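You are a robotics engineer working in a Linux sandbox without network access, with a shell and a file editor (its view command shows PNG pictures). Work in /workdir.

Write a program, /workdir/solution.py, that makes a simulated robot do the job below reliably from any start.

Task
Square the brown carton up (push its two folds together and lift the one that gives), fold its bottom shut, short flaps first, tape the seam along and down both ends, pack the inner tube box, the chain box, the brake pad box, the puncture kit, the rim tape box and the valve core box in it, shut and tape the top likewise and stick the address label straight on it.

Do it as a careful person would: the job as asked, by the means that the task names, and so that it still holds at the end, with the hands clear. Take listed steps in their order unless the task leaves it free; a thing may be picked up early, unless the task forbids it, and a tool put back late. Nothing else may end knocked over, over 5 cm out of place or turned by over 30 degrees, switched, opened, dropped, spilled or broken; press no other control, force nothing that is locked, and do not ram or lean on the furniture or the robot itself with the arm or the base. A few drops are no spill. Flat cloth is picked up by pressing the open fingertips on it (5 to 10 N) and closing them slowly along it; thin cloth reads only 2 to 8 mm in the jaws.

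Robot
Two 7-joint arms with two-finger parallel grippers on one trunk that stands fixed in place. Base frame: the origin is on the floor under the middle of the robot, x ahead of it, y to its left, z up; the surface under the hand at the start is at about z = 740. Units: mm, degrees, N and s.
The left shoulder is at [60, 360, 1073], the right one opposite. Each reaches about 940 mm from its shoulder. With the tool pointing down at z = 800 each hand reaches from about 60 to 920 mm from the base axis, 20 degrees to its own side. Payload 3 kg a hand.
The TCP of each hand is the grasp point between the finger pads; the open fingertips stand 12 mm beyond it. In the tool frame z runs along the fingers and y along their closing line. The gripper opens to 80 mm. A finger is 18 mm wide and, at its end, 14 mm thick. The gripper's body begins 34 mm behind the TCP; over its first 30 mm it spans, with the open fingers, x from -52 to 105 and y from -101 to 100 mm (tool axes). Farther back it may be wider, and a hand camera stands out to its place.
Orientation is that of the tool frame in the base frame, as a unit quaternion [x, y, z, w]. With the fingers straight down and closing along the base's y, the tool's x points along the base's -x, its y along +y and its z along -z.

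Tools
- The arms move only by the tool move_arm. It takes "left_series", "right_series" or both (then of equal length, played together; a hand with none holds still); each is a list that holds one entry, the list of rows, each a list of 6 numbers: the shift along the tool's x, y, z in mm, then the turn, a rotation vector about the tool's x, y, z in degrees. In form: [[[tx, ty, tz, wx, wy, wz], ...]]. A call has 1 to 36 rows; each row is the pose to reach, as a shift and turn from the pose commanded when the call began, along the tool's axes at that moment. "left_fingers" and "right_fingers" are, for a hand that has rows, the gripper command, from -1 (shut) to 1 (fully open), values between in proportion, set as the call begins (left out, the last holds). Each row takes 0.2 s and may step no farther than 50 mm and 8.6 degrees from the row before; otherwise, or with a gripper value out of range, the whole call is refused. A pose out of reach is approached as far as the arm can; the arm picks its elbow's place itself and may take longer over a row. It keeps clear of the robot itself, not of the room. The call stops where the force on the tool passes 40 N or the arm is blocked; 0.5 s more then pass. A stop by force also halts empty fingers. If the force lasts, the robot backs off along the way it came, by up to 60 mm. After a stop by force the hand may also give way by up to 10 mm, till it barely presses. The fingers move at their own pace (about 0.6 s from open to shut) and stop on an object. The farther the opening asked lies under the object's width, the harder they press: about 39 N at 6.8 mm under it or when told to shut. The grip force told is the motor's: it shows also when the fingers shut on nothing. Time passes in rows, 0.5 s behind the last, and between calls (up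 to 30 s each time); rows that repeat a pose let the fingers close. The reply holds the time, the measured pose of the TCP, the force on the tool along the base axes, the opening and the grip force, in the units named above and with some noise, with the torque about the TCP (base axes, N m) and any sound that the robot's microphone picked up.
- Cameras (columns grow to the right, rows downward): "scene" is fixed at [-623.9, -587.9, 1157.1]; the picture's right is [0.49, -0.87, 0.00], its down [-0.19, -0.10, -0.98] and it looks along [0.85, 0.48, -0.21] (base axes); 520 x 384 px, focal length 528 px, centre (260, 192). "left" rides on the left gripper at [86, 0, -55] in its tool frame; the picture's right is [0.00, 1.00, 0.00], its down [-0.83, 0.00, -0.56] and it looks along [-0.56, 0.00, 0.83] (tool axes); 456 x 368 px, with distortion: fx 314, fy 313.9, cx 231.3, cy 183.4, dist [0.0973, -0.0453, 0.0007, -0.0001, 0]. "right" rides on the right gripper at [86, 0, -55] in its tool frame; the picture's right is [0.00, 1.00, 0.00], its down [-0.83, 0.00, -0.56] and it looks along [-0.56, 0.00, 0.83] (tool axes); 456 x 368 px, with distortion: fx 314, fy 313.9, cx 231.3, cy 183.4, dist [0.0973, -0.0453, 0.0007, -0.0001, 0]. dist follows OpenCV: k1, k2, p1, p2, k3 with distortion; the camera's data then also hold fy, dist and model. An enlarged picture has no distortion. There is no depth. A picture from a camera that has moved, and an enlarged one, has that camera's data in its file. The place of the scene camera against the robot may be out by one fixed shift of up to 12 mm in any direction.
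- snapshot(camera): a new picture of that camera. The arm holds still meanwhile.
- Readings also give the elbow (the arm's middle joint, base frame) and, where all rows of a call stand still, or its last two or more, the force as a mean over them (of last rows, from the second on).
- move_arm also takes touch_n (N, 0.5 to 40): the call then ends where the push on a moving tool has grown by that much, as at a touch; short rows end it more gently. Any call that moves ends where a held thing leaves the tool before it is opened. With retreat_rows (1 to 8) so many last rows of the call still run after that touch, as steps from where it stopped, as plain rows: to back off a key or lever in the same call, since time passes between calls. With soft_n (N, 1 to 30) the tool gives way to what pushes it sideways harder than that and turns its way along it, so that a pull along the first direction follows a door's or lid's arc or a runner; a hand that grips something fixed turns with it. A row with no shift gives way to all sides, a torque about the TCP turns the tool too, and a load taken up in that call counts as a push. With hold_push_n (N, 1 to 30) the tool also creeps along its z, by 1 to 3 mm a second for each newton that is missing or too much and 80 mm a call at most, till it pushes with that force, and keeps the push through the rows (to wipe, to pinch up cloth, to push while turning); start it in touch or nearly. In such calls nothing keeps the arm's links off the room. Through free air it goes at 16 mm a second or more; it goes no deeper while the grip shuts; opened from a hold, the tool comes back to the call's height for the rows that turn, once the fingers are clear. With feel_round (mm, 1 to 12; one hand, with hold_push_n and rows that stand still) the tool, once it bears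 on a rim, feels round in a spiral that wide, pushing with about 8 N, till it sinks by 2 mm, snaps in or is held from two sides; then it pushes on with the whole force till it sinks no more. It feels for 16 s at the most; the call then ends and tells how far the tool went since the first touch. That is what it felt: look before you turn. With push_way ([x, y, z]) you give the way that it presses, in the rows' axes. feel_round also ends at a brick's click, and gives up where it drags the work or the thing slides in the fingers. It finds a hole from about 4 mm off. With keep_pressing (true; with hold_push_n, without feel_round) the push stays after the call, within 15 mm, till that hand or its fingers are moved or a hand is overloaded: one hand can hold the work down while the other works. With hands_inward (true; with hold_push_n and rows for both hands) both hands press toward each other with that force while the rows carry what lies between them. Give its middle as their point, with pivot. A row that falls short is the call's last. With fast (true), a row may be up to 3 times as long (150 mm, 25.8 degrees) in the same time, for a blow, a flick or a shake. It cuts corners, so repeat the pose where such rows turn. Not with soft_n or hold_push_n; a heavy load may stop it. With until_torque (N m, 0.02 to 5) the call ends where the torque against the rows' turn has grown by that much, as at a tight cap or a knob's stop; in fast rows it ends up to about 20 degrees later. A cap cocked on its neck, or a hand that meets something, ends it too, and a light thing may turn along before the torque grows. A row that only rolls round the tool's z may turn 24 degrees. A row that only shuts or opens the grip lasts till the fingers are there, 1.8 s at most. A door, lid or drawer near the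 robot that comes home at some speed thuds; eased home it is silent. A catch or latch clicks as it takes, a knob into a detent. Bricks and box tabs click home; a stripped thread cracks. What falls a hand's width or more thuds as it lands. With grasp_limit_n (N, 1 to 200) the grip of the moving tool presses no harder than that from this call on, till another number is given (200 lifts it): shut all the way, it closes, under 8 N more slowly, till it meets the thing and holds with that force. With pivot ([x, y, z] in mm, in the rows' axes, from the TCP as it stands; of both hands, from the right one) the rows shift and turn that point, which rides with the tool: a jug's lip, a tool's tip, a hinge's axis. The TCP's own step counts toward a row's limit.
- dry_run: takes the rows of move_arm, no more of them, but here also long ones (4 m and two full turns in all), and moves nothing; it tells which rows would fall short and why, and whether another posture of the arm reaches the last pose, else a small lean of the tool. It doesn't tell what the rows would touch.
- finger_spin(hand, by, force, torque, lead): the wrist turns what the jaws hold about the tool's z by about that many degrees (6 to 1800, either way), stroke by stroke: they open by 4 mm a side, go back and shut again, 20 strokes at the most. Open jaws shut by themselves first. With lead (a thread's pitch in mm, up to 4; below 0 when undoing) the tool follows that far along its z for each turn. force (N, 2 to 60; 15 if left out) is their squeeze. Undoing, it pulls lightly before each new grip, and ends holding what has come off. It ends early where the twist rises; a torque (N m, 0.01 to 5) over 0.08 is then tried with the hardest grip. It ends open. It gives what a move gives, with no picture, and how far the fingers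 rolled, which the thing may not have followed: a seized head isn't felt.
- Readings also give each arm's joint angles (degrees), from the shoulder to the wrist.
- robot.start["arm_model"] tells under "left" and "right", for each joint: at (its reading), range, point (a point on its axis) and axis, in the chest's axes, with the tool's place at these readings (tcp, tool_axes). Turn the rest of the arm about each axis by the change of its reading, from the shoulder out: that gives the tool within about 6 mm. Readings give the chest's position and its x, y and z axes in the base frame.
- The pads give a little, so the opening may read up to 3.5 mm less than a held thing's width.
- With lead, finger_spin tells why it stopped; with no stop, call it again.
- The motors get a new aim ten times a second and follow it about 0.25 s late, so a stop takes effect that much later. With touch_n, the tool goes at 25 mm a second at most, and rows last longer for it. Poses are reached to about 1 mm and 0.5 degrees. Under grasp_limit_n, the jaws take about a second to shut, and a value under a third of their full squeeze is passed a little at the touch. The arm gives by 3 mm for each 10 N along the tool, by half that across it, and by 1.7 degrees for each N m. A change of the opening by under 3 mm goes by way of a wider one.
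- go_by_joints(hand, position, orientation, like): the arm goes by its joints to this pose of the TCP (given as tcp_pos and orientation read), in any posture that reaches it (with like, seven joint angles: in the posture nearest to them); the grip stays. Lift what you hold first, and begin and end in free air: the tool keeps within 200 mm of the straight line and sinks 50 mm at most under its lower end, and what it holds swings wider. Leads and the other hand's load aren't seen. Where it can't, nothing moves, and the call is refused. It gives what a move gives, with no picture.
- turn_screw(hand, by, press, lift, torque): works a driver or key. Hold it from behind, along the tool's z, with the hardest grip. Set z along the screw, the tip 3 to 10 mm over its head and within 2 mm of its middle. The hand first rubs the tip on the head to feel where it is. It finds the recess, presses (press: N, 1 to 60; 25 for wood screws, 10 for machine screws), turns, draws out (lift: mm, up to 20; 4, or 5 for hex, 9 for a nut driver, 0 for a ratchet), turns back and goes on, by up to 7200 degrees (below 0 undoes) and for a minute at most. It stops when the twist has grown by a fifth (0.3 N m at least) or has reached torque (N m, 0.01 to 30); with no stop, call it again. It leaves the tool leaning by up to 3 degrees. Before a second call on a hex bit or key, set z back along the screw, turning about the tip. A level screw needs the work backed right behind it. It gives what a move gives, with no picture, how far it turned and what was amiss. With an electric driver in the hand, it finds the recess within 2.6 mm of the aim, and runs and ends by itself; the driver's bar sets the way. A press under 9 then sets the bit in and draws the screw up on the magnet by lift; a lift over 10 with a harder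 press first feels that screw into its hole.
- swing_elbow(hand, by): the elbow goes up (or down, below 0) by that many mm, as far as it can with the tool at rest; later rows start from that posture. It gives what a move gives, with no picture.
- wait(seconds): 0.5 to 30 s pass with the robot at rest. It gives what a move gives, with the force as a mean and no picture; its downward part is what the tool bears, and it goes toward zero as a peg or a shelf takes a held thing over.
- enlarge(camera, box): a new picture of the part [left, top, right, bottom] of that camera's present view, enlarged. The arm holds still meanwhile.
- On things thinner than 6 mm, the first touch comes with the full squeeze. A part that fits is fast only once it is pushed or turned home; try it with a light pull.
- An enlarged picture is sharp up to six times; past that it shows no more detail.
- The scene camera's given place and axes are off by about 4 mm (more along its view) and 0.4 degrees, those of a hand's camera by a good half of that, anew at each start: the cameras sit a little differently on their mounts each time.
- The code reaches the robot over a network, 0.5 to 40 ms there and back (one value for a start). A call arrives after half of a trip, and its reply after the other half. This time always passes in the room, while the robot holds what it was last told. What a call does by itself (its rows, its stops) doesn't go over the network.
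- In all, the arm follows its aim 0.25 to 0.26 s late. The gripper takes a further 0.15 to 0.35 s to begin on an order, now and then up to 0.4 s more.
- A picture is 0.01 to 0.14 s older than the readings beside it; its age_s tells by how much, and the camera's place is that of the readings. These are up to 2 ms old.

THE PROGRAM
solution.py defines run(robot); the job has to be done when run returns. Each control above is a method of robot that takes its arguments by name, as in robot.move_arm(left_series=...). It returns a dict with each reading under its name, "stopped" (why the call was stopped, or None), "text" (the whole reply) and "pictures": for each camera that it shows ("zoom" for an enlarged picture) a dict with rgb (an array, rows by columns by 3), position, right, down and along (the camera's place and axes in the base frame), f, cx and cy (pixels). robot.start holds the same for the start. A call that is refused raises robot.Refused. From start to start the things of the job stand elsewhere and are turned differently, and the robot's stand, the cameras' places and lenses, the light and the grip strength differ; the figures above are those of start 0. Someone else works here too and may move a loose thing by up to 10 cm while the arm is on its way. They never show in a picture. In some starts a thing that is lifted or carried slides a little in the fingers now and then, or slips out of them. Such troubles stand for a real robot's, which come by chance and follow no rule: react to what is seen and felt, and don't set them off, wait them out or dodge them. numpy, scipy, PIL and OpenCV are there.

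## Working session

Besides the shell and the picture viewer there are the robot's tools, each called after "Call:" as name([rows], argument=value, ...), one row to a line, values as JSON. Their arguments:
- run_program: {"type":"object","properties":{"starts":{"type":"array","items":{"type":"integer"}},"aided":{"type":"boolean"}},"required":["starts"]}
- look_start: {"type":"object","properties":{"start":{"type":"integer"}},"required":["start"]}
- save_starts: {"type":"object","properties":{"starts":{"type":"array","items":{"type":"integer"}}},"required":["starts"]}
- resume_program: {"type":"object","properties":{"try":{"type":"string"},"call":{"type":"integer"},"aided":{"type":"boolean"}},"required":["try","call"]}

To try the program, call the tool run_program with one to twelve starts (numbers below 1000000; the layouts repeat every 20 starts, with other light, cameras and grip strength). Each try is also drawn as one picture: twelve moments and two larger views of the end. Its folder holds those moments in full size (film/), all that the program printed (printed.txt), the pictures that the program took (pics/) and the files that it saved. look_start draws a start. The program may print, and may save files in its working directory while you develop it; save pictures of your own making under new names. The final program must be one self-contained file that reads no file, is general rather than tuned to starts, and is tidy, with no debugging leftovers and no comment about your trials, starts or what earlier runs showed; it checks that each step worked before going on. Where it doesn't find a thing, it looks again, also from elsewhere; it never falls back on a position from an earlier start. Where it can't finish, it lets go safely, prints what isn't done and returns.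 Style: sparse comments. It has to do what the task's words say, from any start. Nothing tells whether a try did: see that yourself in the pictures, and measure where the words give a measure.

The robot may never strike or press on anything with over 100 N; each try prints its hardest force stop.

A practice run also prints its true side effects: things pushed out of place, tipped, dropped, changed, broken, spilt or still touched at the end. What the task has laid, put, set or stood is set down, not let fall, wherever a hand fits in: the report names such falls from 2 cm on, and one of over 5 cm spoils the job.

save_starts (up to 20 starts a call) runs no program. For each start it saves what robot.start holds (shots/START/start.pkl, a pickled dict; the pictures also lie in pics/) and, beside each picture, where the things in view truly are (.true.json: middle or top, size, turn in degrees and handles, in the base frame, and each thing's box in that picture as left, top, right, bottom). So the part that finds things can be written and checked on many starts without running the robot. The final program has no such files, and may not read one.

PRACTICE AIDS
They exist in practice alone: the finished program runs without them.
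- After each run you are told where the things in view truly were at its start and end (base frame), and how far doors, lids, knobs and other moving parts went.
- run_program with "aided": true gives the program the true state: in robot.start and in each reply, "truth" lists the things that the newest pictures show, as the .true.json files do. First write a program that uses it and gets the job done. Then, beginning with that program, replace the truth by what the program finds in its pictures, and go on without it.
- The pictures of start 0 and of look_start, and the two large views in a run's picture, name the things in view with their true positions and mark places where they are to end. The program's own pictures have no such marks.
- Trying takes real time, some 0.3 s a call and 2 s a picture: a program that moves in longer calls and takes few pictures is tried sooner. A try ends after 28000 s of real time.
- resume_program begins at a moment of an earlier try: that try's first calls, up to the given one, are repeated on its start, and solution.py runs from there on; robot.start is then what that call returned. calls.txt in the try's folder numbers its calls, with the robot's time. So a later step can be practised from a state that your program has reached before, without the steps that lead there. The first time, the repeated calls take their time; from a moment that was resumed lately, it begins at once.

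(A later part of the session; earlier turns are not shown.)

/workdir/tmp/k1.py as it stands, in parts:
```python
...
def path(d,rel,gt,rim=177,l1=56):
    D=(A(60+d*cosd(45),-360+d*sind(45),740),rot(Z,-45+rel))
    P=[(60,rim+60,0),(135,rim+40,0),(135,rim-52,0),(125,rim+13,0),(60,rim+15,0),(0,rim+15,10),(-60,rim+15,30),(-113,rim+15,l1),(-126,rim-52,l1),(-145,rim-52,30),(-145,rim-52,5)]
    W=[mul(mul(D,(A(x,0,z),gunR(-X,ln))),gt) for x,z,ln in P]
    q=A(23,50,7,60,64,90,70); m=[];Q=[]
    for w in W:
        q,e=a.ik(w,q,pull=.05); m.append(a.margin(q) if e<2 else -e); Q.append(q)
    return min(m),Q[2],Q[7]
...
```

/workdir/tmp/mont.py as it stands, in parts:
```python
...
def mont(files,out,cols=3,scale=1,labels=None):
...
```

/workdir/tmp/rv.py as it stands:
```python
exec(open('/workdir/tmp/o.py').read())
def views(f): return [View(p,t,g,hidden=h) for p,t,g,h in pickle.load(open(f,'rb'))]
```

```bash
cd /workdir && cat src/c_vision.py src/d_things.py
```

```text
# ---------------------------------------------------------------- vision

CAMERA_AT = vec(86, 0, -55)
CAMERA_ALONG = unit(vec(-0.5614, 0, 0.8275))
MAT_TINT = vec(-0.12, -0.11)
CARD_TINT = vec(0.31, -0.18)


def camera_pose(target, side, tilt, distance):
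    """The hand pose that looks at `target` from the direction `side`, `tilt` off the vertical."""
    along = -Z * cos(tilt) - side * sin(tilt)
    down = Z * -sin(tilt) + side * cos(tilt)
    world = np.column_stack([np.cross(-down, along), -down, along])
    R = world @ np.column_stack([Y, np.cross(CAMERA_ALONG, Y), CAMERA_ALONG]).T
    return target - along * distance - R @ CAMERA_AT, R


def ramp(v, low, high):
    return np.clip((v - low) / (high - low), 0, 1).astype(np.float32)


def fill(shape, outlines):
    mask = np.zeros(shape, np.uint8)
    for points in outlines:
        points = np.round(np.clip(points, -2e4, 2e4) * 16).astype(np.int32)
        cv2.fillConvexPoly(mask, cv2.convexHull(points), 1, shift=4)
    return mask


def sample(image, uv, border=0.0):
    uv = np.clip(uv, -9999, 9999).astype(np.float32)
    return cv2.remap(image, uv[..., 0], uv[..., 1], cv2.INTER_LINEAR,
                     borderMode=cv2.BORDER_CONSTANT, borderValue=border)


class View:
    """A picture without distortion, with its colours taken relative to the bench mat."""

    def __init__(self, picture, tool, gap, mount=np.zeros(6), hidden=()):
        self.K = np.array([[picture['f'], 0, picture['cx']],
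                           [0, picture.get('fy', picture['f']), picture['cy']], [0, 0, 1]])
        self.tool = tool
        self.told = vec(*picture['position']), np.column_stack([picture['right'], picture['down'], picture['along']])
        self.eye, self.axes = self.mounted(mount)
        dist = vec(*picture.get('dist', [0] * 5))
        self.rgb = cv2.undistort(np.ascontiguousarray(picture['rgb']), self.K, dist)
        self.shape = self.rgb.shape[:2]
        fingers = [apply(tool, block((-14, 13), (s * (gap / 2 - 2), s * (gap / 2 + 24)), (-34, 14)))
                   for s in (1, -1)]
        inside = cv2.undistort(np.full(self.shape, 255, np.uint8), self.K, dist) > 250
        self.valid = (inside & (self.mask(fingers + list(hidden)) == 0)).astype(np.float32)

        log = np.log(cv2.GaussianBlur(self.rgb.astype(np.float32), (0, 0), 0.7) + 6)
        tint = log[..., [0, 2]] - log[..., 1:2]
        light = log.mean(2)
        grey = self.mask([apply(tool, block((-4, 8), (s * (gap / 2 + 4), s * (gap / 2 + 12)), (-25, 6)))
                          for s in (1, -1)])
        mat = np.median(tint[grey > 0], 0) + MAT_TINT
        for radius in (0.09, 0.07, 0.05, 0.05):
            is_mat = (np.linalg.norm(tint - mat, axis=2) < radius) & (self.valid > 0)
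            if is_mat.sum() > 2000:
                mat = np.median(tint[is_mat], 0)
        tint[np.median(self.rgb, 2) > 247] = mat - MAT_TINT
        self.red, self.blue = np.moveaxis((tint - mat).astype(np.float32), 2, 0)
        light -= np.median(light[is_mat] if is_mat.any() else light)
        weight = is_mat.astype(np.float32)
        self.light = light - cv2.blur(light * weight, (91, 91)) / (cv2.blur(weight, (91, 91)) + 0.02)

    def mounted(self, mount):
        """The camera's pose, given how it is shifted and turned on its mount."""
        return mul(self.told, (mount[:3], Rotation.from_rotvec(mount[3:], degrees=True).as_matrix()))

    def project(self, points):
        q = (points - self.eye) @ self.axes
        return q[..., :2] / np.maximum(q[..., 2:], 5) * self.K.diagonal()[:2] + self.K[:2, 2]

    def mask(self, parts):
        return fill(self.shape, [self.project(p) for p in parts
                                 if ((p - self.eye) @ self.axes[:, 2]).min() > 5])

    def onto(self, points, z):
        """Where the rays through these points meet the level z."""
        d = points - self.eye
        return self.eye + d * (z - self.eye[2]) / np.minimum(d[..., 2:], -1)

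    def values(self, image, points):
        """The image's values at those of the points that are in sight."""
        uv = self.project(np.asarray(points, float))[None]
        return sample(image, uv)[sample(self.valid, uv) > 0.99]

    def hues(self):
        r, b = self.red, self.blue
        return {'blue': ramp(b - r, 0.1, 0.25) * ramp(b, 0.1, 0.2),
                'red': ramp(r + b, 0.3, 0.45) * ramp(r - b, 0.15, 0.3),
                'green': ramp(-r, 0.05, 0.12) * ramp(-b, 0.03, 0.08),
                'yellow': ramp(-b - r, 0.1, 0.25) * ramp(r, 0.05, 0.12)}

    def card(self):
        along = (self.red * CARD_TINT[0] + self.blue * CARD_TINT[1]) / (CARD_TINT @ CARD_TINT)
        across = np.abs(self.red * CARD_TINT[1] - self.blue * CARD_TINT[0]) / np.linalg.norm(CARD_TINT)
        return ramp(along, 0.25, 0.8) * ramp(across / np.maximum(along, 1), 0.22, 0.14)

    def thing(self):
        return np.maximum(ramp(np.hypot(self.red, self.blue), 0.05, 0.13), ramp(self.light, 0.25, 0.4))

    def grey(self):
        return ramp(np.hypot(self.red + MAT_TINT[0], self.blue + MAT_TINT[1]), 0.13, 0.07)

    def white(self):
        return self.grey * ramp(self.light, 0.15, 0.4)


def search(view, score, model, guess, yaws, radius, ring=14, count=1):
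    """The best places (contrast, x, y, yaw) for the outline of model((x, y, yaw)) near a guess."""
    parts = model((*guess, yaws[0]))
    z = np.mean([p[:, 2].mean() for p in parts])
    extent = min(np.linalg.norm(view.onto(np.vstack(parts), z)[:, :2] - guess, axis=1).max(), 500)
    step = np.clip(extent / 25, 3.5, 8)
    half = int((extent + 2 * ring) / step)
    n = half + int(radius / step)
    a, b = np.meshgrid(*[np.arange(-n, n + 1) * step] * 2)
    uv = view.project(np.dstack([a + guess[0], b + guess[1], np.full_like(a, z)]))
    plan = sample((score - 0.5) * view.valid, uv)
    kernel = cv2.getStructuringElement(cv2.MORPH_ELLIPSE, (2 * round(ring / step) + 1,) * 2)
    maps = []
    for yaw in yaws:
        outlines = [(view.onto(p, z)[:, :2] - guess) / step + half for p in model((*guess, yaw))]
        inner = fill((2 * half + 1,) * 2, outlines).astype(np.float32)
        outer = cv2.dilate(inner, kernel) - inner
        maps.append(cv2.matchTemplate(plan, inner / inner.sum() - outer / outer.sum(), cv2.TM_CCORR))
    best, which = np.max(maps, 0), np.argmax(maps, 0)
    found = []
    for _ in range(count):
        i, j = np.unravel_index(best.argmax(), best.shape)
        found.append((best[i, j], guess[0] + (j - n + half) * step, guess[1] + (i - n + half) * step,
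                      yaws[which[i, j]]))
        best[max(i - 11, 0):i + 12, max(j - 11, 0):j + 12] = -1
    return found


def outline_points(view, parts):
    """Points on the outline of convex parts, as (corner, next corner, share, pixel, outward normal)."""
    uv = view.project(np.vstack(parts))
    first, second, share, start = [], [], [], 0
    for part in parts:
        hull = start + cv2.convexHull(uv[start:start + len(part)].astype(np.float32), returnPoints=False).ravel()
        for a, b in zip(hull, np.roll(hull, -1)):
            n = int(min(np.linalg.norm(uv[b] - uv[a]) / 4 + 0.3, 150))
            first += [a] * n
            second += [b] * n
            share += [(k + 0.5) / n for k in range(n)]
        start += len(part)
    first, second, share = np.array(first, int), np.array(second, int), np.array(share)[:, None]
    edge = uv[second] - uv[first]
    normal = edge[:, ::-1] * (1, -1) / np.linalg.norm(edge, axis=1, keepdims=True)
    pixel = uv[first] + share * edge
    covered = view.mask(parts).astype(np.float32)
    keep = np.ones(len(pixel), bool)
    for d in (-3, 2, 5) if len(pixel) else ():
        probe = (pixel + d * normal)[None]
        keep &= (sample(view.valid, probe)[0] > 0.99) & ((d < 0) | (sample(covered, probe)[0] < 0.5))
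    return first[keep], second[keep], share[keep], pixel[keep], normal[keep]


def fit(sights, guess, spread, reaches=(14, 10, 7, 5, 4, 3, 3)):
    """Moves the outline of model(p) onto the score's edges, for each (view, score, model) in sights.

    Returns p and the share of the visible outline that lies on an edge. Blur may swell the outline evenly."""
    p = np.array(guess, float)
    prior = 1 / np.square([*spread, 0.7])
    nudges = np.diag(np.minimum(spread, 5) / 5)
    for reach in reaches:
        offsets = np.arange(-reach - 2.75, reach + 3, 0.5)
        where = offsets[6:-5] - 0.25
        shapes, J, gaps, strength = {}, [], [], []
        for view, score, model in sights:
            if model not in shapes:
                shapes[model] = model(p), np.array([np.vstack(model(p + e)) for e in nudges])
            parts, nudged = shapes[model]
            first, second, share, pixel, normal = outline_points(view, parts)
            if not len(pixel):
                continue
            line = pixel[:, None] + offsets[:, None] * normal[:, None]
            total = np.pad(np.cumsum(sample(score, line), 1), ((0, 0), (1, 0)))
            drop = (2 * total[:, 6:-6] - total[:, :-12] - total[:, 12:]) / 6
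            drop *= sample(view.valid, line)[:, 11:] > 0.99
            k = np.argmax(drop * (1 - 0.35 * (where / reach) ** 2), 1)
            gaps.append(where[k])
            strength.append(drop[np.arange(len(k)), k])
            moved = (view.project(nudged) - view.project(np.vstack(parts))) / nudges.diagonal()[:, None, None]
            J.append(((moved[:, first] * (1 - share) + moved[:, second] * share) * normal).sum(2).T)
        if not J:
            return p, 0.0
        gaps, strength = np.concatenate(gaps), np.concatenate(strength)
        J = np.column_stack([np.vstack(J), np.ones(len(gaps))])
        move, pull = np.zeros(len(prior)), prior * np.append(guess - p, 0.7)
        for scale in (reach, reach / 2, reach / 3):
            w = 0.2 * ramp(strength, 0.2, 0.5) / (1 + ((gaps - J @ move) / scale) ** 2) ** 2
            move = np.linalg.solve(J.T @ (J * w[:, None]) + np.diag(prior), J.T @ (w * gaps) + pull)
        p += move[:-1]
    return p, np.sum((np.abs(gaps - J @ move) < 2.5) & (strength > 0.3)) / max(len(gaps), 25)


def find(views, scorer, model, yaws, near=None, radius=330, ring=14, count=1):
    """Candidates (merit, (x, y, yaw)) for a rigid thing, near a place or anywhere in the views."""
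    sights = [(view, scorer(view), model) for view in views]
    rough = []
    for view, score, _ in sights:
        guess = view.onto(view.eye + view.axes[:, 2], TABLE)[:2] if near is None else vec(*near[:2])
        rough += [(*hit, view, score) for hit in search(view, score, model, guess, yaws, radius, ring, count)]
    found = []
    for _, x, y, _, view, score in sorted(rough, key=lambda hit: -hit[0])[:2 * count + 1]:
        contrast, *p = search(view, score, model, vec(x, y), yaws, 30, ring)[0]
        p, share = fit(sights, p, (15, 15, 10), (8, 6, 4, 3, 3))
        found.append((share * min(1, contrast / 0.55), p))
    return sorted(found, key=lambda hit: -hit[0])


# ---------------------------------------------------------------- the things of the job

GOODS = {  # size (long, wide, high) and hue, in the order of packing
    'puncture kit': ((75, 40, 22), 'green'),
    'rim tape box': ((50, 50, 24), 'yellow'),
    'valve core box': ((50, 34, 24), None),
    'brake pad box': ((78, 36, 30), 'red'),
    'inner tube box': ((115, 50, 42), 'blue'),
    'chain box': ((95, 55, 28), None),
}
LABEL_Z = TABLE + 75
GUN_Z = TABLE + 30
RIM_BOTTOM_UP, RIM_UPRIGHT = 177, 101
HINGE = {'long': (Y, 75, 0, 76, 3.5), 'short': (X, 110, -4, 72, 1)}  # outward, offset, drop, length, face


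def rigid(*parts, z=TABLE):
    return lambda p: [apply(spot(*p[:3], z), part) for part in parts]


# The flat carton's origin is the middle of its lower long wall; x runs toward the top flaps.
flat_model = rigid(np.vstack([block((-127, 127), (-259,), (4, 12)), block((-127, 127), (-42,), (12,))]),
                   block((-127, 127), (-108, 108), (0, 3.5)),
                   np.vstack([block((-122, 122), (108,), (3, 7)), block((-122, 122), (-40,), (12,))]))
# The gun's origin is its roller; only the red handle and hub are modelled.
GUN_RED = block((-294, -163), (19.5, 41), (-13, 13)), disc(-105, 57, 37, (24,))
gun_model = rigid(*GUN_RED, z=GUN_Z)
LABEL = block((-57, 57), (-38, 38), (0,))
leaflet_model = rigid(np.vstack([block((0,), (-210, 210), (0,)), block((80,), (-210, 210), (110,))]))


def box_model(size):
    return rigid(block((-size[0] / 2, size[0] / 2), (-size[1] / 2, size[1] / 2), (0, size[2])))


def box_score(hue):
    def score(view):
        other = [v for name, v in view.hues.items() if name != hue] + [view.card * (hue not in ('yellow', 'red'))]
        return view.thing * (1 - cv2.medianBlur(np.max(other, 0), 5))
    return score


def red_score(view):
    return view.hues['red']


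def flap_frame(kind, side, rim, a):
    """Hinge point, outward, along the flap and out of its outer face, for a flap folded inward by a."""
    axis, offset, drop = HINGE[kind][:3]
    out = side * axis
    return out * offset + (rim + drop) * Z, out, Z * cos(a) - out * sin(a), out * cos(a) + Z * sin(a)


FLAPS = (('short', 1), ('short', -1), ('long', 1), ('long', -1))


def carton_model(rim):
    """The standing carton for p = (x, y, yaw, shear, the four angles of its upper FLAPS); x runs along the seam."""
    def model(p):
        parts = [block((-113.5, 113.5), (-78.5, 78.5), (1, rim - 1))]
        for (kind, side), a in zip(FLAPS, p[4:]):
            hinge, out, along, face = flap_frame(kind, side, rim, a)
            half = 108 if kind == 'long' else 73
            parts.append(hinge + block((-half, half), (0, HINGE[kind][3]), (0, 3.5)) @ [skew(Z) @ out, along, face])
        shear = np.array([[1, 0, 0], [sin(p[3]), 1, 0], [0, 0, 1]])
        return [apply(spot(*p[:3]), part @ shear) for part in parts]
    return model


def tube_model(p):
    """The squared carton lying on its long wall, for p = (x, y, yaw, shear)."""
    ends = [(s * 113.5 + z * sin(p[3]), z * cos(p[3])) for s in (1, -1) for z in (0, 157)]
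    return [apply(spot(*p[:3]), [(x, y, z) for x in (-125, 125) for y, z in ends])]


def find_box(views, name, free, near=None, tumbled=False):
    """A box on the bench as (x, y, yaw, long, wide, high), among the places that `free` accepts, or None."""
    (a, b, c), hue = GOODS[name]
    best = 0.6, None
    for bias, size in ((1, (a, b, c)), (0.93, (a, c, b)), (0.87, (b, c, a)))[:3 if tumbled else 1]:
        model = box_model(size)
        for merit, p in find(views, box_score(hue), model, np.arange(0, 180, 12.), near, 330 if near is None else 240, 9, 3):
            if hue:
                inside = [(v.hues[hue], v.mask(model(p)) * v.valid > 0) for v in views]
                merit *= 0.72 + 0.28 * ramp(max(h[m].sum() / max(m.sum(), 300) for h, m in inside), 0, 0.3)
            if merit * bias > best[0] and free(p):
                best = merit * bias, vec(*p, *size)
    return best[1]


def find_flat(views, near=None):
    """The place of the flat carton; the slit between its upper flaps tells the two ends apart."""
    merit, p = find(views, lambda v: v.card, flat_model, np.arange(0, 180, 6.), near)[0]
    turned = vec(*apply(spot(*p), (0, -150, 0))[:2], p[2] - 180)

    def slit(q):
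        lines = [[v.values(v.light, apply(spot(*q), block((-110, -90, -70, 70, 90, 110), (y,), (12,))))
                  for y in range(-47, -32)] for v in views]
        return min([np.ptp([np.mean(s) for s in line]) * -1 for line in lines if min(map(len, line)) > 2] + [0])
    p, share = fit([(v, v.card, flat_model) for v in views], min(p, turned, key=slit), (9, 9, 5), (6, 4, 3))
    return p if min(merit, share) > 0.45 else None


def find_tube(views, near):
    """The place and shear of the squared carton lying on its side, or None."""
    _, p = find(views, lambda v: v.card, lambda q: tube_model((*q, 0)), near[2] + np.arange(-24, 25, 6.), near, 130)[0]
    p, share = fit([(v, v.card, tube_model) for v in views], (*p, 0), (15, 15, 10, 15))
    return p if share > 0.5 else None


def find_carton(views, rim, near, flaps):
    """The standing carton's p for carton_model, or None; a flap that does not show keeps its given angle."""
    model = carton_model(rim)
    merit = 0
    for shear in (0, 24, -24):
        more, q = find(views, lambda v: v.card, lambda q: model((*q, shear, *flaps)), near[2] + np.arange(-24, 25, 6.), near, 130)[0]
        if more > merit + 0.1 or not shear:
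            merit, p = more, vec(*q, shear, *flaps)
        if merit > 0.7:
            break
    sights = [(v, v.card, model) for v in views]
    gains = [(v, (v.card - 0.5) * v.valid) for v in views]
    for _ in range(2):
        for k, expected in enumerate(flaps, 4):
            trials = [np.r_[p[:k], a, p[k + 1:]] for a in (expected, *range(-90, 91, 9))]
            p = max(trials, key=lambda q: sum(gain[v.mask(model(q)) > 0].sum() for v, gain in gains)
                    - 3 * abs(q[k] - expected))
        p, share = fit(sights, p, (15, 15, 10, 4, 10, 10, 10, 10), (10, 7, 5, 4, 3, 3))
    return p if share > 0.5 else None


def find_gun(views, near=None):
    merit, p = find(views, red_score, gun_model, np.arange(-180, 180, 6.), near, 400 if near is None else 260)[0]
    return p if merit > 0.5 else None


def find_label(views, near=None, z=LABEL_Z):
    radius = 330 if near is None else 100
    merit, p = find(views, lambda v: v.white, rigid(LABEL, z=z), np.arange(-90, 90, 8.), near, radius, count=2)[0]
    return vec(*p[:2], wrap(p[2], 180)) if merit > 0.6 else None


def find_leaflet(views, near):
    """The place of the foot of the slanting leaflet behind the work, or None."""
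    hits = [search(v, (v.thing + v.grey) / 2, leaflet_model, near, np.arange(-25, 26, 5.), 200, 25)[0] for v in views]
    fits = [fit([(v, v.thing, leaflet_model) for v in views], (x, y, yaw + turn), (40, 60, 10), (24, 18, 12, 8, 5))
            for contrast, x, y, yaw in sorted(hits)[-3:] for turn in (-7, 0, 7) if contrast > 0.15]
    p, share = max(fits, key=lambda pair: pair[1], default=(None, 0))
    return p if share > 0.3 else None


def find_edge(views):
    """How far ahead the bench begins."""
    xs, begins = np.arange(100., 600, 2), []
    for view in views:
        mat = (1 - view.thing) * view.valid
        for y in view.eye[1] + np.arange(-150, 151, 30):
            line = sample(mat, view.project(block(xs, (y,), (TABLE,)))[None])[0] > 0.7
            runs = np.flatnonzero(np.convolve(line, np.ones(8), 'valid') == 8)
            begins += list(xs[runs[:1]])
    return np.percentile(begins, 20)
```

```bash
cd /workdir && ls runs | tail -8; ls runs/058_start1 | head -50; ls runs/058_start1/film
```

```text
055_start5
055_start8
056_start2
057_start2
058_start1
058_start2
058_start5
058_start8
calls.txt
ck00.pkl
ck01.pkl
ck02.pkl
ck03.pkl
ck04.pkl
ck05.pkl
ck06.pkl
ck07.pkl
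ck08.pkl
ck09.pkl
ck10.pkl
ck11.pkl
ck12.pkl
ck13.pkl
ck14.pkl
ck15.pkl
ck16.pkl
ck17.pkl
ck18.pkl
ck19.pkl
ck20.pkl
ck21.pkl
end_left.png
end_right.png
end_scene.png
film
film.png
log.txt
pics
printed.txt
solution.py
v010_flat.pkl
v010_flat.png
v013_flat.pkl
v013_flat.png
v018_hover.pkl
v018_hover.png
v029_tube.pkl
v029_tube.png
v042_carton.pkl
v042_carton.png
v050_carton.pkl
v050_carton.png
v063_carton.pkl
v063_carton.png
v072_carton.pkl
v072_carton.png
v076_gun.pkl
v076_gun.png
00_0s.png
01_37s.png
02_77s.png
03_108s.png
04_140s.png
05_177s.png
06_245s.png
07_306s.png
08_384s.png
09_475s.png
10_648s.png
11_710s.png
```

View /workdir/runs/058_start1/film.png

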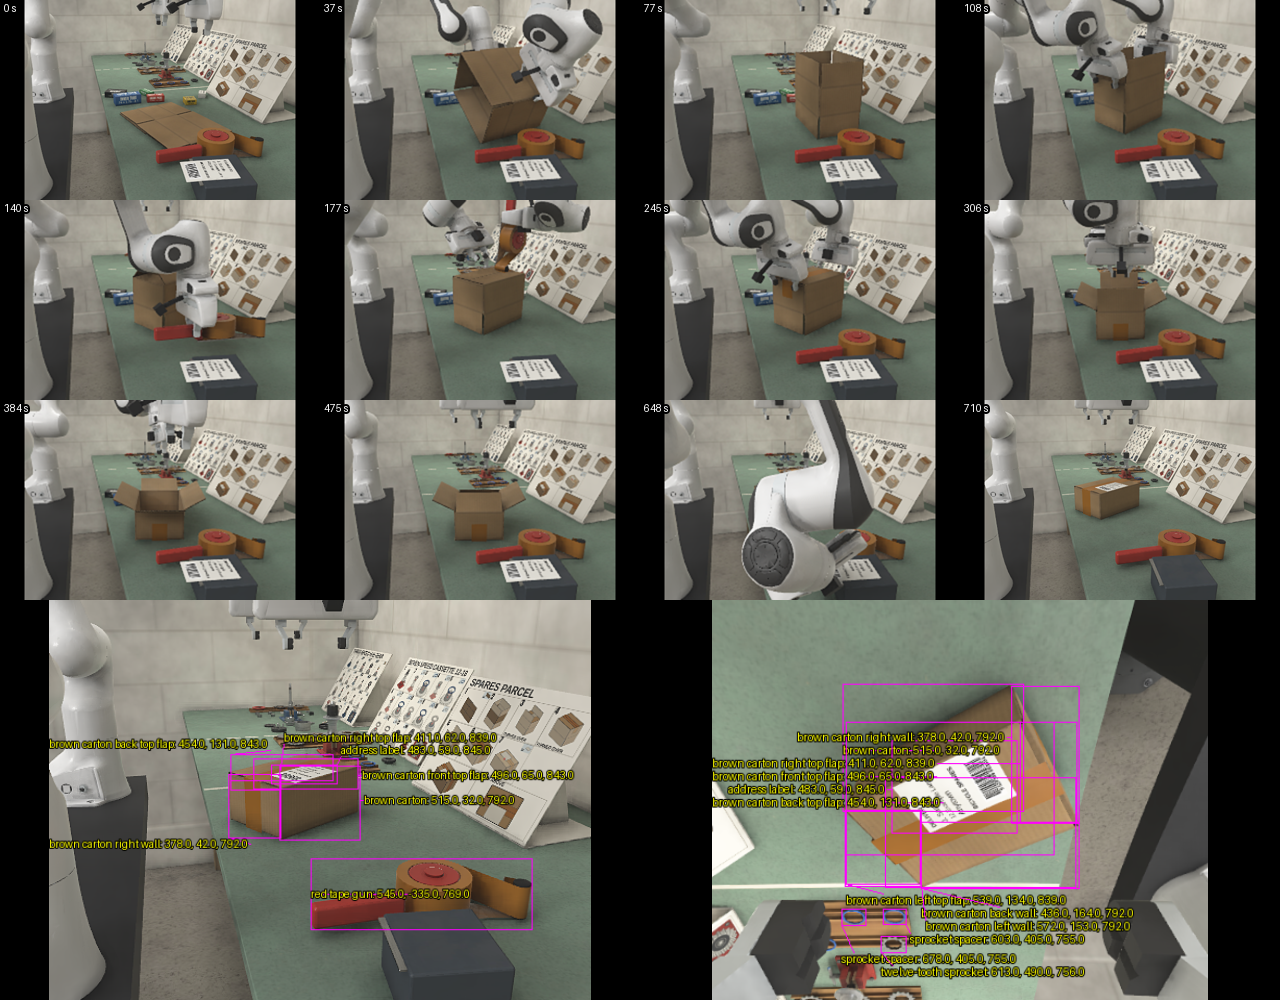

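```bash
cd /workdir && ls runs/058_start1 | tail -12; ls runs/058_start1/pics | tail; cat tmp/mont.py; cat dev/s.sh dev/l.sh
```

```text
v302_carton.pkl
v302_carton.png
v306_gun.pkl
v306_gun.png
v376_carton.pkl
v376_carton.png
v378_label.pkl
v378_label.png
v398_label.pkl
v398_label.png
v409_carton.pkl
v409_carton.png
455_left.json
455_left.png
456_right.json
456_right.png
457_scene.json
457_scene.png
458_left.json
458_left.png
459_right.json
459_right.png
import sys
from PIL import Image, ImageDraw
def mont(files,out,cols=3,scale=1,labels=None):
    ims=[Image.open(f).convert('RGB') if isinstance(f,str) else f for f in files]
    ims=[i.resize((int(i.width*scale),int(i.height*scale)),Image.LANCZOS) for i in ims]
    w=max(i.width for i in ims);h=max(i.height for i in ims)
    rows=(len(ims)+cols-1)//cols
    M=Image.new('RGB',(w*cols,h*rows))
    d=ImageDraw.Draw(M)
    for k,i in enumerate(ims):
        M.paste(i,((k%cols)*w,(k//cols)*h))
        t=labels[k] if labels else (files[k].split('/')[-1] if isinstance(files[k],str) else str(k))
        d.rectangle([(k%cols)*w,(k//cols)*h,(k%cols)*w+6*len(t)+4,(k//cols)*h+12],fill=(0,0,0))
        d.text(((k%cols)*w+2,(k//cols)*h),t,fill=(255,255,0))
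    M.save(out)
if __name__=='__main__':
    mont(sys.argv[4:],sys.argv[1],int(sys.argv[2]),float(sys.argv[3]))
#!/bin/bash
# s.sh RUNPREFIX : troubles of each start
for d in /workdir/runs/$1_start*; do echo "-- $(basename $d): $(grep '^==' $d/log.txt | tail -1)"; grep -E "PRINT|FAILED|DONE|DRY|SOUND|None|hover|go_b" $d/log.txt | grep -v snap | sed 's/  */ /g' | cut -c1-${2:-230} | head -${3:-24}; done
#!/bin/bash
# l.sh RUN FROM TO : log between steps, short
sed -n "/^== $2 /,/^== ${3:-99} /p" /workdir/runs/$1/log.txt | grep -v "^  choose" | sed 's/  */ /g; s/\[ /[/g; s/np.float64//g' | cut -c1-${4:-190}
```

```bash
cd /workdir && python3 - <<'E'
from PIL import Image
import sys; sys.path.insert(0,'tmp')
from mont import mont
ims=[]
for r in ('058_start1','058_start5'):
    for n in ('left','right'):
        ims.append(Image.open(f'runs/{r}/end_{n}.png'))
    ims.append(Image.open(f'runs/{r}/end_scene.png'))
mont(ims,'tmp/m.png',3,1.2)
E
ls runs/058_start1/v*carton.png runs/058_start5/v*carton.png | tr '\n' ' '
```

```text
runs/058_start1/v042_carton.png runs/058_start1/v050_carton.png runs/058_start1/v063_carton.png runs/058_start1/v072_carton.png runs/058_start1/v140_carton.png runs/058_start1/v152_carton.png runs/058_start1/v168_carton.png runs/058_start1/v181_carton.png runs/058_start1/v270_carton.png runs/058_start1/v278_carton.png runs/058_start1/v291_carton.png runs/058_start1/v302_carton.png runs/058_start1/v376_carton.png runs/058_start1/v409_carton.png runs/058_start5/v043_carton.png runs/058_start5/v051_carton.png runs/058_start5/v063_carton.png runs/058_start5/v072_carton.png runs/058_start5/v140_carton.png runs/058_start5/v152_carton.png runs/058_start5/v167_carton.png runs/058_start5/v180_carton.png runs/058_start5/v262_carton.png runs/058_start5/v270_carton.png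 runs/058_start5/v283_carton.png runs/058_start5/v294_carton.png runs/058_start5/v363_carton.png runs/058_start5/v396_carton.png 
```

View /workdir/tmp/m.png

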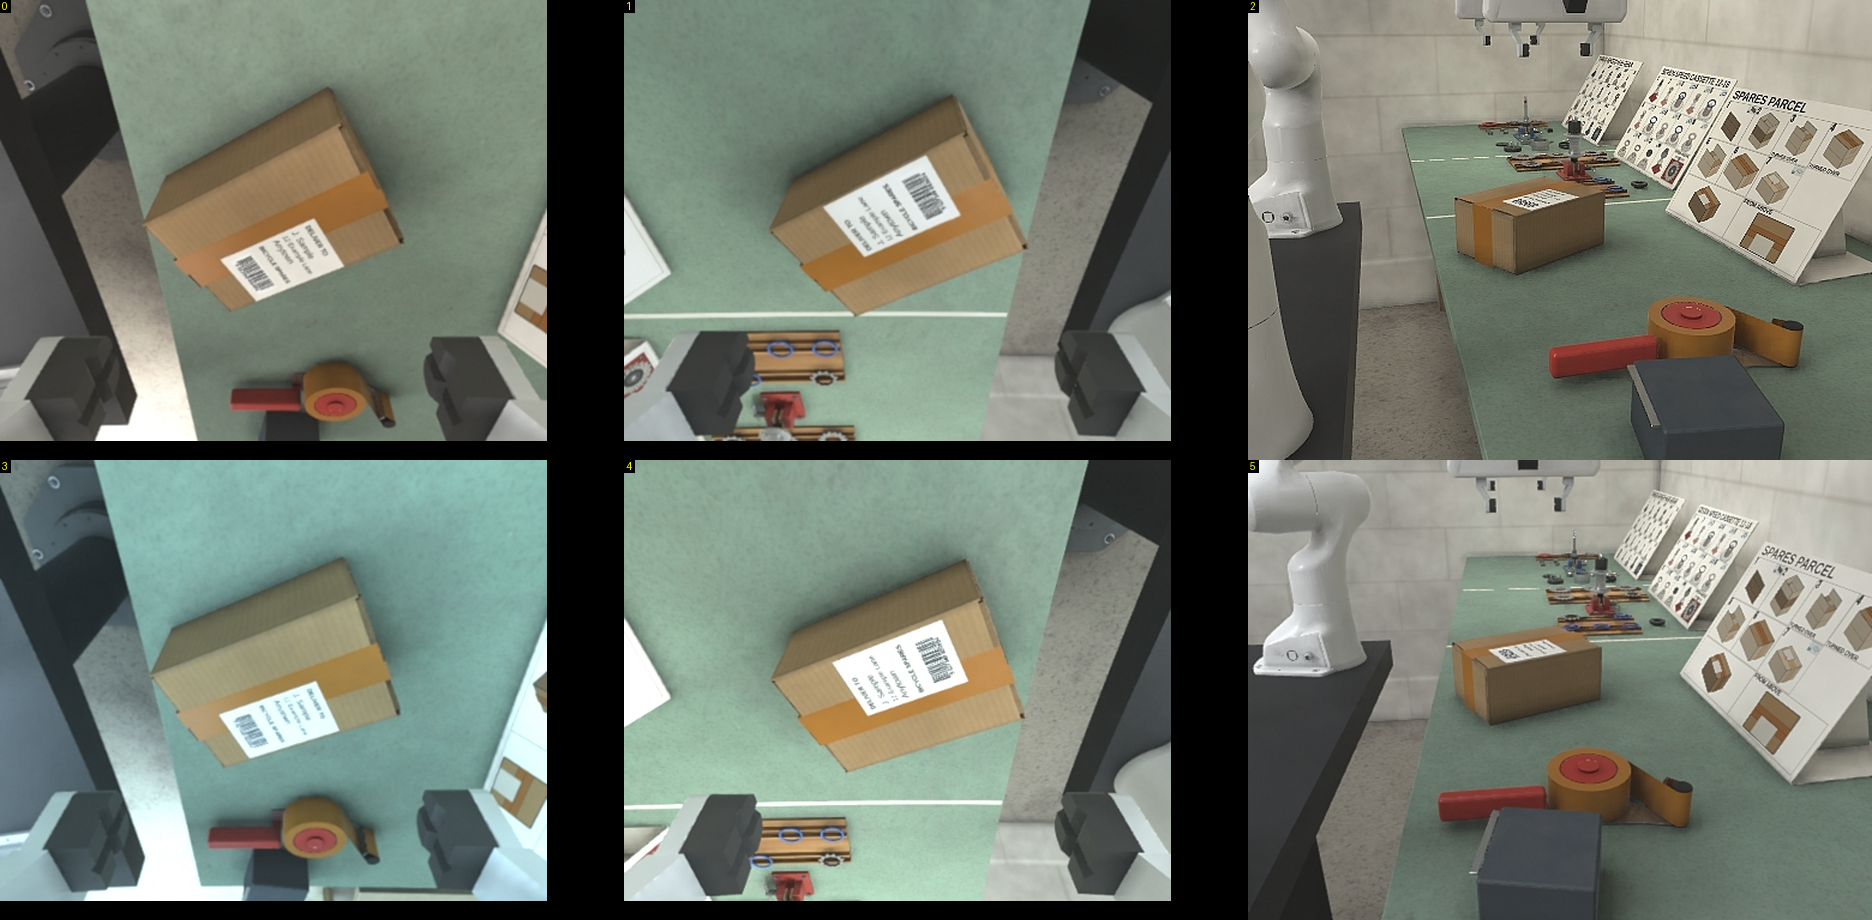

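```bash
cd /workdir && ls tmp/*.png | head -80; ls pics | head; ls runs | head -12; ls runs/001*/ | head -30
```

```text
tmp/m.png
tmp/m2.png
002_start1
003_start2
004_start2
005_start2
006_start2
007_start2
008_start2
009_start2
010_start2
011_start2
012_start2
013_start2ls: cannot access 'runs/001*/': No such file or directory
```

```bash
cd /workdir && ls runs/002_start1 runs/002_start1/pics | head -60; grep -l enlarge runs/*/calls.txt | head
```

```text
runs/002_start1:
pics

runs/002_start1/pics:
000_left.json
000_left.png
000_right.json
000_right.png
000_scene.json
000_scene.png
runs/003_start2/calls.txt
runs/004_start2/calls.txt
runs/005_start2/calls.txt
runs/010_start2/calls.txt
runs/011_start2/calls.txt
runs/012_start2/calls.txt
runs/013_start2/calls.txt
runs/030_start2/calls.txt
runs/031_start2/calls.txt
runs/032_start2/calls.txt
```

```bash
cd /workdir && ls runs/003_start2 runs/003_start2/pics | head -60; grep enlarge runs/003_start2/calls.txt
```

```text
runs/003_start2:
a0.json
a0.png
a1.json
a1.png
b0.json
b0.png
c0.json
c0.png
c1.json
c1.png
calls.txt
d0.json
d0.png
d1.json
d1.png
film
film.png
pics
printed.txt
solution.py

runs/003_start2/pics:
000_left.json
000_left.png
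000_right.json
000_right.png
000_scene.json
000_scene.png
002_right.json
002_right.png
003_zoom.json
003_zoom.png
005_right.json
005_right.png
008_right.json
008_right.png
009_zoom.json
009_zoom.png
011_right.json
011_right.png
012_zoom.json
012_zoom.png
3 1.4 s enlarge
8 6.8 s enlarge
11 9.7 s enlarge
```

```bash
cd /workdir && python3 tmp/mont.py tmp/m.png 3 1 runs/003_start2/pics/*zoom.png
```

```text
(no output)
```

View /workdir/tmp/m.png

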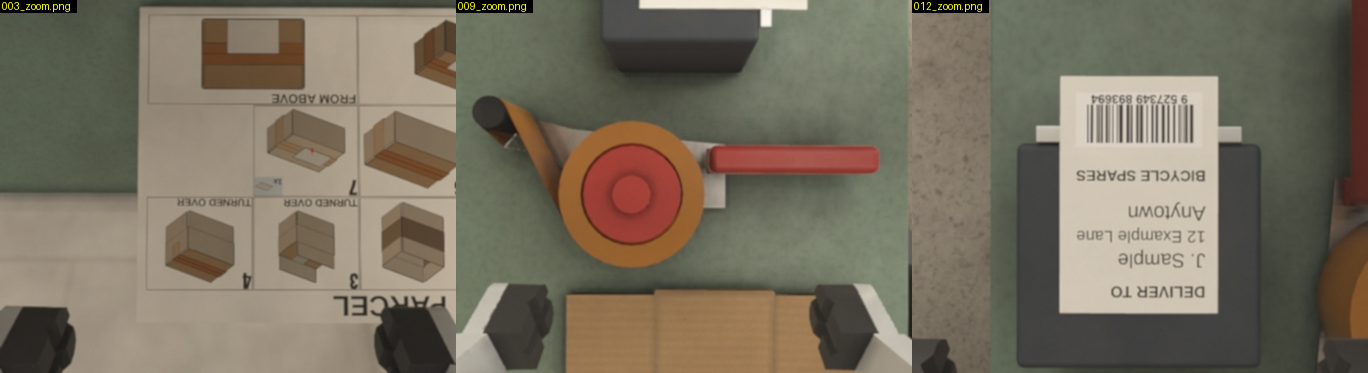

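```bash
cd /workdir && dev/l.sh 058_start2 14 | head -60; cat tmp/ck.py; cat tmp/ed.py
```

```text
== 14 pack the chain box (call 253, 426s)
 254 move 430s l [314 416 967] F[0. -0.5 -0.4] g71 
 256 move 432s l [312 418 814] F[-0.5 0. 0.1] g71 
 257 find_box chain box [311.6 412.8 83.6 95. 55. 28. ] err [-2.4 -2.2] -0.4 0.1s
 258 move 433s l [313 412 812] F[0.2 -0.5 0.2] g71 
 259 move 434s l [314 413 796] F[0. 0.7 -0.3] g71 
PRINT pack the chain box: the left hand fell short of a pose
 260 move 436s l [317 413 984] F[-0.5 -0.2 -0.4] g71 r [433 -400 1097] F[-0.3 0.2 -0.4] g80 
 261 move 442s l [386 182 1101] F[0.2 0.1 0.5] g80 r [394 -172 1107] F[0.5 -0.4 -0.7] g80 
 262 move 442s l [388 170 1106] F[0.2 0.3 0.4] g80 r [391 -160 1107] F[0.3 0.2 0.3] g80 
 264 find_carton [391.5 6.2 92.8 0.5 -63. -66.8 -58.3 -58.4] err [-3.9 -1.4] 0.8 | C[467.0, 6.0, 792.0] y-88.0 t90 btf=-59.9 bw=90.7 ftf=-65 ltf=-63.4 lw=89.3 rtf=-64 rw=89.3 0.6s
 265 move 446s r [429 -400 1078] F[-0.8 0.3 -0.2] g80 
 266 move 451s l [317 402 965] F[0.4 -0.4 0.6] g71 
 267 move 452s l [314 414 966] F[-0.3 -1. 0. ] g71 
 269 move 453s l [316 415 814] F[-0.8 -0.6 -0.2] g71 
 270 find_box chain box [311.6 412.8 83.7 95. 55. 28. ] err [-2.4 -2.2] -0.3 0.1s
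 271 move 454s l [313 414 813] F[0.5 -0.3 -0.5] g71 
 272 move 455s l [312 414 796] F[0. 0.4 0.5] g71 
PRINT pack the chain box: the left hand fell short of a pose
 273 move 458s l [316 413 984] F[0.1 -0.2 -0.3] g71 r [428 -399 1100] F[-0.1 0. -0.3] g80 
 274 move 463s l [387 182 1100] F[-0.4 -0.1 0.2] g80 r [395 -170 1105] F[0.2 0.5 0.3] g80 
 275 move 464s l [391 170 1105] F[0.2 -0.3 -0.4] g80 r [393 -158 1104] F[0.6 -1.2 0.1] g80 
 277 find_carton [391.7 6.8 92.7 0.3 -62.9 -67.4 -58.1 -59.6] err [-4.3 -1.6] 0.7 | C[467.0, 6.0, 792.0] y-88.0 t90 btf=-59.9 bw=90.7 ftf=-65 ltf=-63.4 lw=89.3 rtf=-64 rw=89.3 0.6s
 278 move 468s r [430 -400 1081] F[0.3 0.5 0.2] g80 
 279 move 473s l [316 404 966] F[0.3 -0.2 -0.1] g71 
 280 move 474s l [312 415 968] F[-0.8 0.6 -0.2] g71 
 282 move 475s l [313 416 816] F[0.1 0.7 0.6] g71 
 283 find_box chain box [311.7 412.8 83.6 95. 55. 28. ] err [-2.3 -2.2] -0.4 0.1s
 284 move 476s l [314 413 812] F[0.1 -0.1 -0.2] g71 
 285 move 477s l [314 414 796] F[0. 0.5 -0.4] g71 
PRINT pack the chain box: the left hand fell short of a pose
 286 move 480s l [315 412 986] F[-0.6 0.2 1. ] g71 r [429 -400 1101] F[0.5 0.2 0.3] g80 
 287 move 485s l [389 185 1100] F[0.7 0. 0.5] g80 r [395 -170 1106] F[0.5 1.4 0.1] g80 
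 288 move 486s l [392 173 1108] F[-0.9 0.5 0.6] g80 r [392 -158 1106] F[-0.7 -0.1 0.1] g80 
 290 find_carton [391.7 7.5 92.8 0.4 -61.5 -68.3 -58.4 -60.4] err [-5.1 -1.6] 0.8 | C[467.0, 6.0, 792.0] y-88.0 t90 btf=-59.9 bw=90.7 ftf=-65 ltf=-63.4 lw=89.3 rtf=-64 rw=89.3 0.6s
 291 move 489s r [430 -402 1079] F[-0.1 -0.4 -0.6] g80 
 292 move 494s l [318 402 963] F[0.1 -0.4 0.4] g71 
 293 move 495s l [314 413 963] F[0.1 -0.4 -0.4] g71 
 295 move 497s l [313 412 811] F[0.5 -0.5 0.2] g71 
 296 find_box chain box [311.3 412.9 83.6 95. 55. 28. ] err [-2.7 -2.1] -0.4 0.1s
 297 move 498s l [314 414 812] F[-1.1 0.6 0.7] g71 
 298 move 499s l [314 415 797] F[0.8 0.2 -0.4] g71 
PRINT pack the chain box: the left hand fell short of a pose
 299 move 502s l [316 416 986] F[-0.3 -0.9 -0.9] g71 r [430 -401 1099] F[-0.4 -0.1 -0.6] g80 
 300 move 506s l [388 183 1102] F[0.5 0.7 -0.2] g80 r [394 -168 1106] F[0.2 0.5 -0.1] g80 
 301 move 507s l [392 171 1107] F[-0.5 0.1 -0.1] g80 r [392 -156 1108] F[0. -1. 0.5] g80 
 303 find_carton [391.8 6.6 92.7 0.4 -62.9 -67.8 -58.4 -59.8] err [-4.2 -1.7] 0.7 | C[467.0, 6.0, 792.0] y-88.0 t90 btf=-59.9 bw=90.7 ftf=-65 ltf=-63.4 lw=89.3 rtf=-64 rw=89.3 0.7s
FAILED Failed('the left hand fell short of a pose') [('attempt', 1481), ('pack', 1405), ('pick', 1097), ('move', 321)]
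 left [392. 171.4 1107. ] aim [391.7 172.5 1106.2] [93. -55. -51. 142. -39. 81. -26.]
 right [391.9 -156.4 1107.8] aim [391.7 -157.5 1106.2] [42. -31. -10. 143. -4. 66. -55.]
end C[467.0, 6.0, 792.0] y-88.0 t90 btf=-59.9 bw=90.7 ftf=-65 ltf=-63.4 lw=89.3 rtf=-64 rw=89.3
exec(open('/workdir/tmp/rv.py').read())
class Dummy: pass
def loadck(run,i):
    ck=pickle.load(open(f'/workdir/runs/{run}/ck{i:02d}.pkl','rb'))
    st=dict(ck['start'])
    for h in HANDS:
        st[h+'_tcp_pos']=ck['bot']['aim'][h][0]; st[h+'_orientation']=Rotation.from_matrix(ck['bot']['aim'][h][1]).as_quat(); st[h+'_ft_force']=[0,0,0]
    d=Dummy(); d.start=st; job=Job(d); job.__dict__.update(ck['job']); job.bot.__dict__.update(ck['bot']); return job
def sub(f,a,b):
    f='/workdir/src/'+f; s=open(f).read(); assert s.count(a)==1,(f,a,s.count(a)); open(f,'w').write(s.replace(a,b))
def cut(f,a,b,new):
    f='/workdir/src/'+f; s=open(f).read(); assert s.count(a)==1,(f,a,s.count(a)); i=s.index(a); j=s.index(b,i+1) if b else len(s); open(f,'w').write(s[:i]+new+s[j:])
```

```bash
cd /workdir && dev/l.sh 058_start8 8 9 260 | head -50; dev/l.sh 058_start1 8 9 260 | head -30;  dev/l.sh 058_start5 8 9 260 | head -30; dev/l.sh 058_start2 8 9 260 | head -30
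```

```text
== 8 open the top flaps (call 163, 288s)
 164 move 294s l [425 48 959] F[-0.9 -0.2 -0.9] g26 r [555 82 955] F[0.2 -0.3 -0.4] g25 
 165 go_b 297s l [363 37 999] F[-0.1 -0.1 -0.3] g26 
 166 go_b 300s r [639 103 999] F[0.6 0.7 -1. ] g25 
 167 DRY left hand would fall short: row 1 (row 1: the arm would meet the other arm; short by 22.0 mm and 0.0 degrees; another posture of the arm reaches the last pose)
 168 go_b 301s l [363 37 1028] F[1.2 -0.9 -1. ] g26 
 169 move 303s l [430 54 932] F[0. -0.7 0.7] g26 [33, -1, 8, 146, -25, 29, 76] r [561 82 931] F[1.5 0.7 5.3] g25 [17, 40, 30, 85, -13, 72, -146] stopped in row 4 (right hand): the force on the tool passed its limit at 41 N (the readings are from after the stop
PRINT open the top flaps: stopped in row 4 (right hand): the force on the tool passed its limit at 41 N (the readings are from after the stop); the commanded pose is now the measured one
 170 move 305s l [424 55 985] F[0.8 0.3 0.3] g26 r [564 81 985] F[0.3 0.2 0.3] g25 
 171 move 310s l [502 233 1107] F[-0.2 -0.8 0.5] g80 r [503 -95 1105] F[-0.9 0.3 0.4] g80 
 173 find_carton [488.4 66.6 103.2 0.8 -7.1 -9.9 1.9 1.3] err [-0.3 0.8] 1.2 | C[564.0, 84.0, 792.0] y-78.0 t90 btf=1.4 bw=90.4 ftf=2.7 ltf=0 lw=89.6 rtf=-0 rw=89.6 1.2s
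 174 move 317s l [433 52 957] F[0. 0.3 0.8] g26 r [543 85 959] F[-0.4 -0.7 0.3] g26 
 176 move 318s l [431 55 907] F[-0.1 0.3 -0.5] g26 r [541 83 910] F[1.3 0.3 -0.1] g26 
 177 move 322s l [360 37 832] F[1.2 -0.2 6.3] g26 r [611 97 833] F[-0.4 -1. 6.1] g26 
 178 move 323s l [370 40 889] F[0.8 0.3 -0.2] g26 r [603 96 889] F[0.3 -0.3 -0.1] g26 
 179 move 327s l [468 158 959] F[0.3 0.4 0.6] g26 r [510 -25 961] F[-0.1 0. -0.5] g26 
 181 move 328s l [470 154 900] F[-0.2 0.2 0.1] g26 r [510 -26 902] F[0.7 0.5 0.3] g26 
 182 move 332s l [452 223 826] F[1.8 0.6 4.1] g26 r [524 -91 826] F[0.2 1.1 4.9] g26 
 183 move 334s l [456 208 891] F[0.3 -0.5 -0.7] g26 r [521 -76 890] F[-0.5 -0.8 -0.2] g26 
 184 move 336s l [486 230 1108] F[0.9 0.6 -0.2] g80 r [490 -97 1107] F[-0.6 0.3 -0.5] g80 
 186 find_carton [484.6 65.7 103.7 0.9 -71.1 -68.9 -60.8 -57.4] err [0.1 -0.1] 0.7 | C[559.0, 84.0, 792.0] y-77.0 t90 btf=-62.4 bw=90.4 ftf=-61.1 ltf=-64.9 lw=89.6 rtf=-63.8 rw=89.6 1.7s
== 9 pack the puncture kit (call 186, 336s)
== 8 open the top flaps (call 168, 290s)
 169 move 296s l [418 -84 956] F[0.7 0.3 0. ] g26 r [533 -110 958] F[0.5 0.2 -1.1] g26 
 171 move 297s l [418 -83 908] F[-0.6 0.7 -0.5] g26 r [532 -110 908] F[0.3 1.2 0.5] g26 
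 172 move 300s l [349 -67 832] F[-0.9 -0.5 5.7] g26 r [602 -128 833] F[-0.4 0.3 5.4] g26 
 173 move 302s l [358 -70 890] F[0.6 -0.5 0.1] g26 r [591 -127 891] F[-0.7 -0.1 0.1] g26 
 174 move 306s l [494 -6 961] F[-0.1 -0.5 0.4] g26 r [450 -184 958] F[0.3 0.7 0.3] g26 
 176 move 307s l [497 -5 902] F[-0.1 -0.2 0.3] g26 r [448 -185 899] F[0. 0. -0.6] g26 
 177 move 310s l [512 59 825] F[0.2 -0.1 4.2] g26 r [434 -250 824] F[-0.8 0.1 3.4] g26 
 178 move 312s l [508 45 892] F[-0.4 0.5 -0.1] g26 r [437 -233 889] F[-0.5 -0.3 0.6] g26 
 179 move 314s l [473 70 1104] F[-0.7 0. -0.1] g80 r [476 -265 1106] F[-0.6 -0.2 -0.6] g80 
 181 find_carton [473.8 -97.9 74.7 -1.2 -72.9 -70.4 -60.9 -57.6] err [4.4 0.0] -0.3 | C[549.0, -114.0, 792.0] y-105.0 t90 btf=-62 bw=91.3 ftf=-60.5 ltf=-65.2 lw=88.7 rtf=-66.8 rw=88.7 1.2s
== 9 pack the puncture kit (call 181, 314s)
== 8 open the top flaps (call 167, 303s)
 168 move 309s l [360 1 958] F[0.4 -0.2 -0.9] g26 r [479 0 961] F[-0.2 -0.9 0.6] g26 
 170 move 310s l [361 2 908] F[-0.1 0.2 0.1] g26 r [480 0 910] F[-0.6 -0.4 0.2] g26 
 171 move 313s l [289 1 830] F[-0.4 0.4 4.9] g26 r [551 0 835] F[0.1 1. 5.9] g26 
 172 move 315s l [299 2 889] F[0.9 -0.2 0.7] g26 r [541 0 892] F[0.6 0.1 -0.1] g26 
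 173 move 319s l [422 91 959] F[0. -0.2 0.5] g26 r [420 -91 960] F[-0.7 -0.6 0.9] g26 
 175 move 320s l [422 92 902] F[0.3 0.4 0.3] g26 r [420 -92 901] F[-0.5 0.3 0. ] g26 
 176 move 323s l [422 159 827] F[-0.2 -0.6 3.6] g26 r [420 -158 826] F[-0.2 0. 4.3] g26 
 177 move 325s l [422 144 891] F[0.3 0.2 -0.5] g26 r [420 -144 891] F[0.9 0.4 0.4] g26 
 178 move 327s l [420 167 1106] F[-0.2 0.5 -0.1] g80 r [421 -165 1107] F[-0.5 0.7 0.4] g80 
 180 find_carton [413.4 -1.4 89.5 -0.3 -69.9 -63.3 -59.5 -56.5] err [3.1 2.8] 0.5 | C[493.0, 1.0, 792.0] y-91.0 t90 btf=-63.1 ftf=-58.4 ltf=-65.1 lw=89.1 rtf=-64.7 rw=89.1 1.1s
== 9 pack the puncture kit (call 180, 327s)
== 8 open the top flaps (call 166, 288s)
 167 move 294s l [326 -1 957] F[-0.4 0.8 -0.1] g26 r [438 3 956] F[-0.3 -0.4 0.6] g26 
 169 move 295s l [325 0 908] F[-0.1 0.2 -0.5] g26 r [437 4 906] F[0.4 -0.7 0.7] g26 
 170 move 299s l [253 -3 831] F[0.2 0.2 4.7] g26 r [512 6 832] F[0.5 -0.4 7.7] g26 
 171 move 300s l [263 -1 889] F[0. -0.3 0.8] g26 r [501 5 888] F[-0.5 0.2 0.4] g26 
 172 move 304s l [378 94 960] F[-0.4 0.7 0.5] g26 r [386 -91 960] F[0. -0.6 -0.3] g26 
 174 move 305s l [378 95 902] F[-0.8 -0.1 0.2] g26 r [386 -91 901] F[-1.6 0. 0.4] g26 
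 175 move 309s l [376 162 828] F[0. 0.3 4.1] g26 r [387 -158 827] F[1.3 -0.8 2.8] g26 
 176 move 310s l [375 147 892] F[-0.7 -0.7 0.1] g26 r [387 -142 890] F[0.3 0.2 -0.3] g26 
 177 move 312s l [382 167 1105] F[0.4 -0.1 0.4] g80 r [379 -164 1108] F[-0.3 -0.4 0.2] g80 
 179 find_carton [389.2 5.8 91.8 -0.1 -64.5 -65.3 -57.7 -58.7] err [-2.2 -0.9] 0.8 | C[465.0, 6.0, 792.0] y-89.0 t90 btf=-59.8 bw=90.7 ftf=-65.1 ltf=-63.5 lw=89.3 rtf=-64.2 rw=89.3 1.7s
== 9 pack the puncture kit (call 179, 312s)
```

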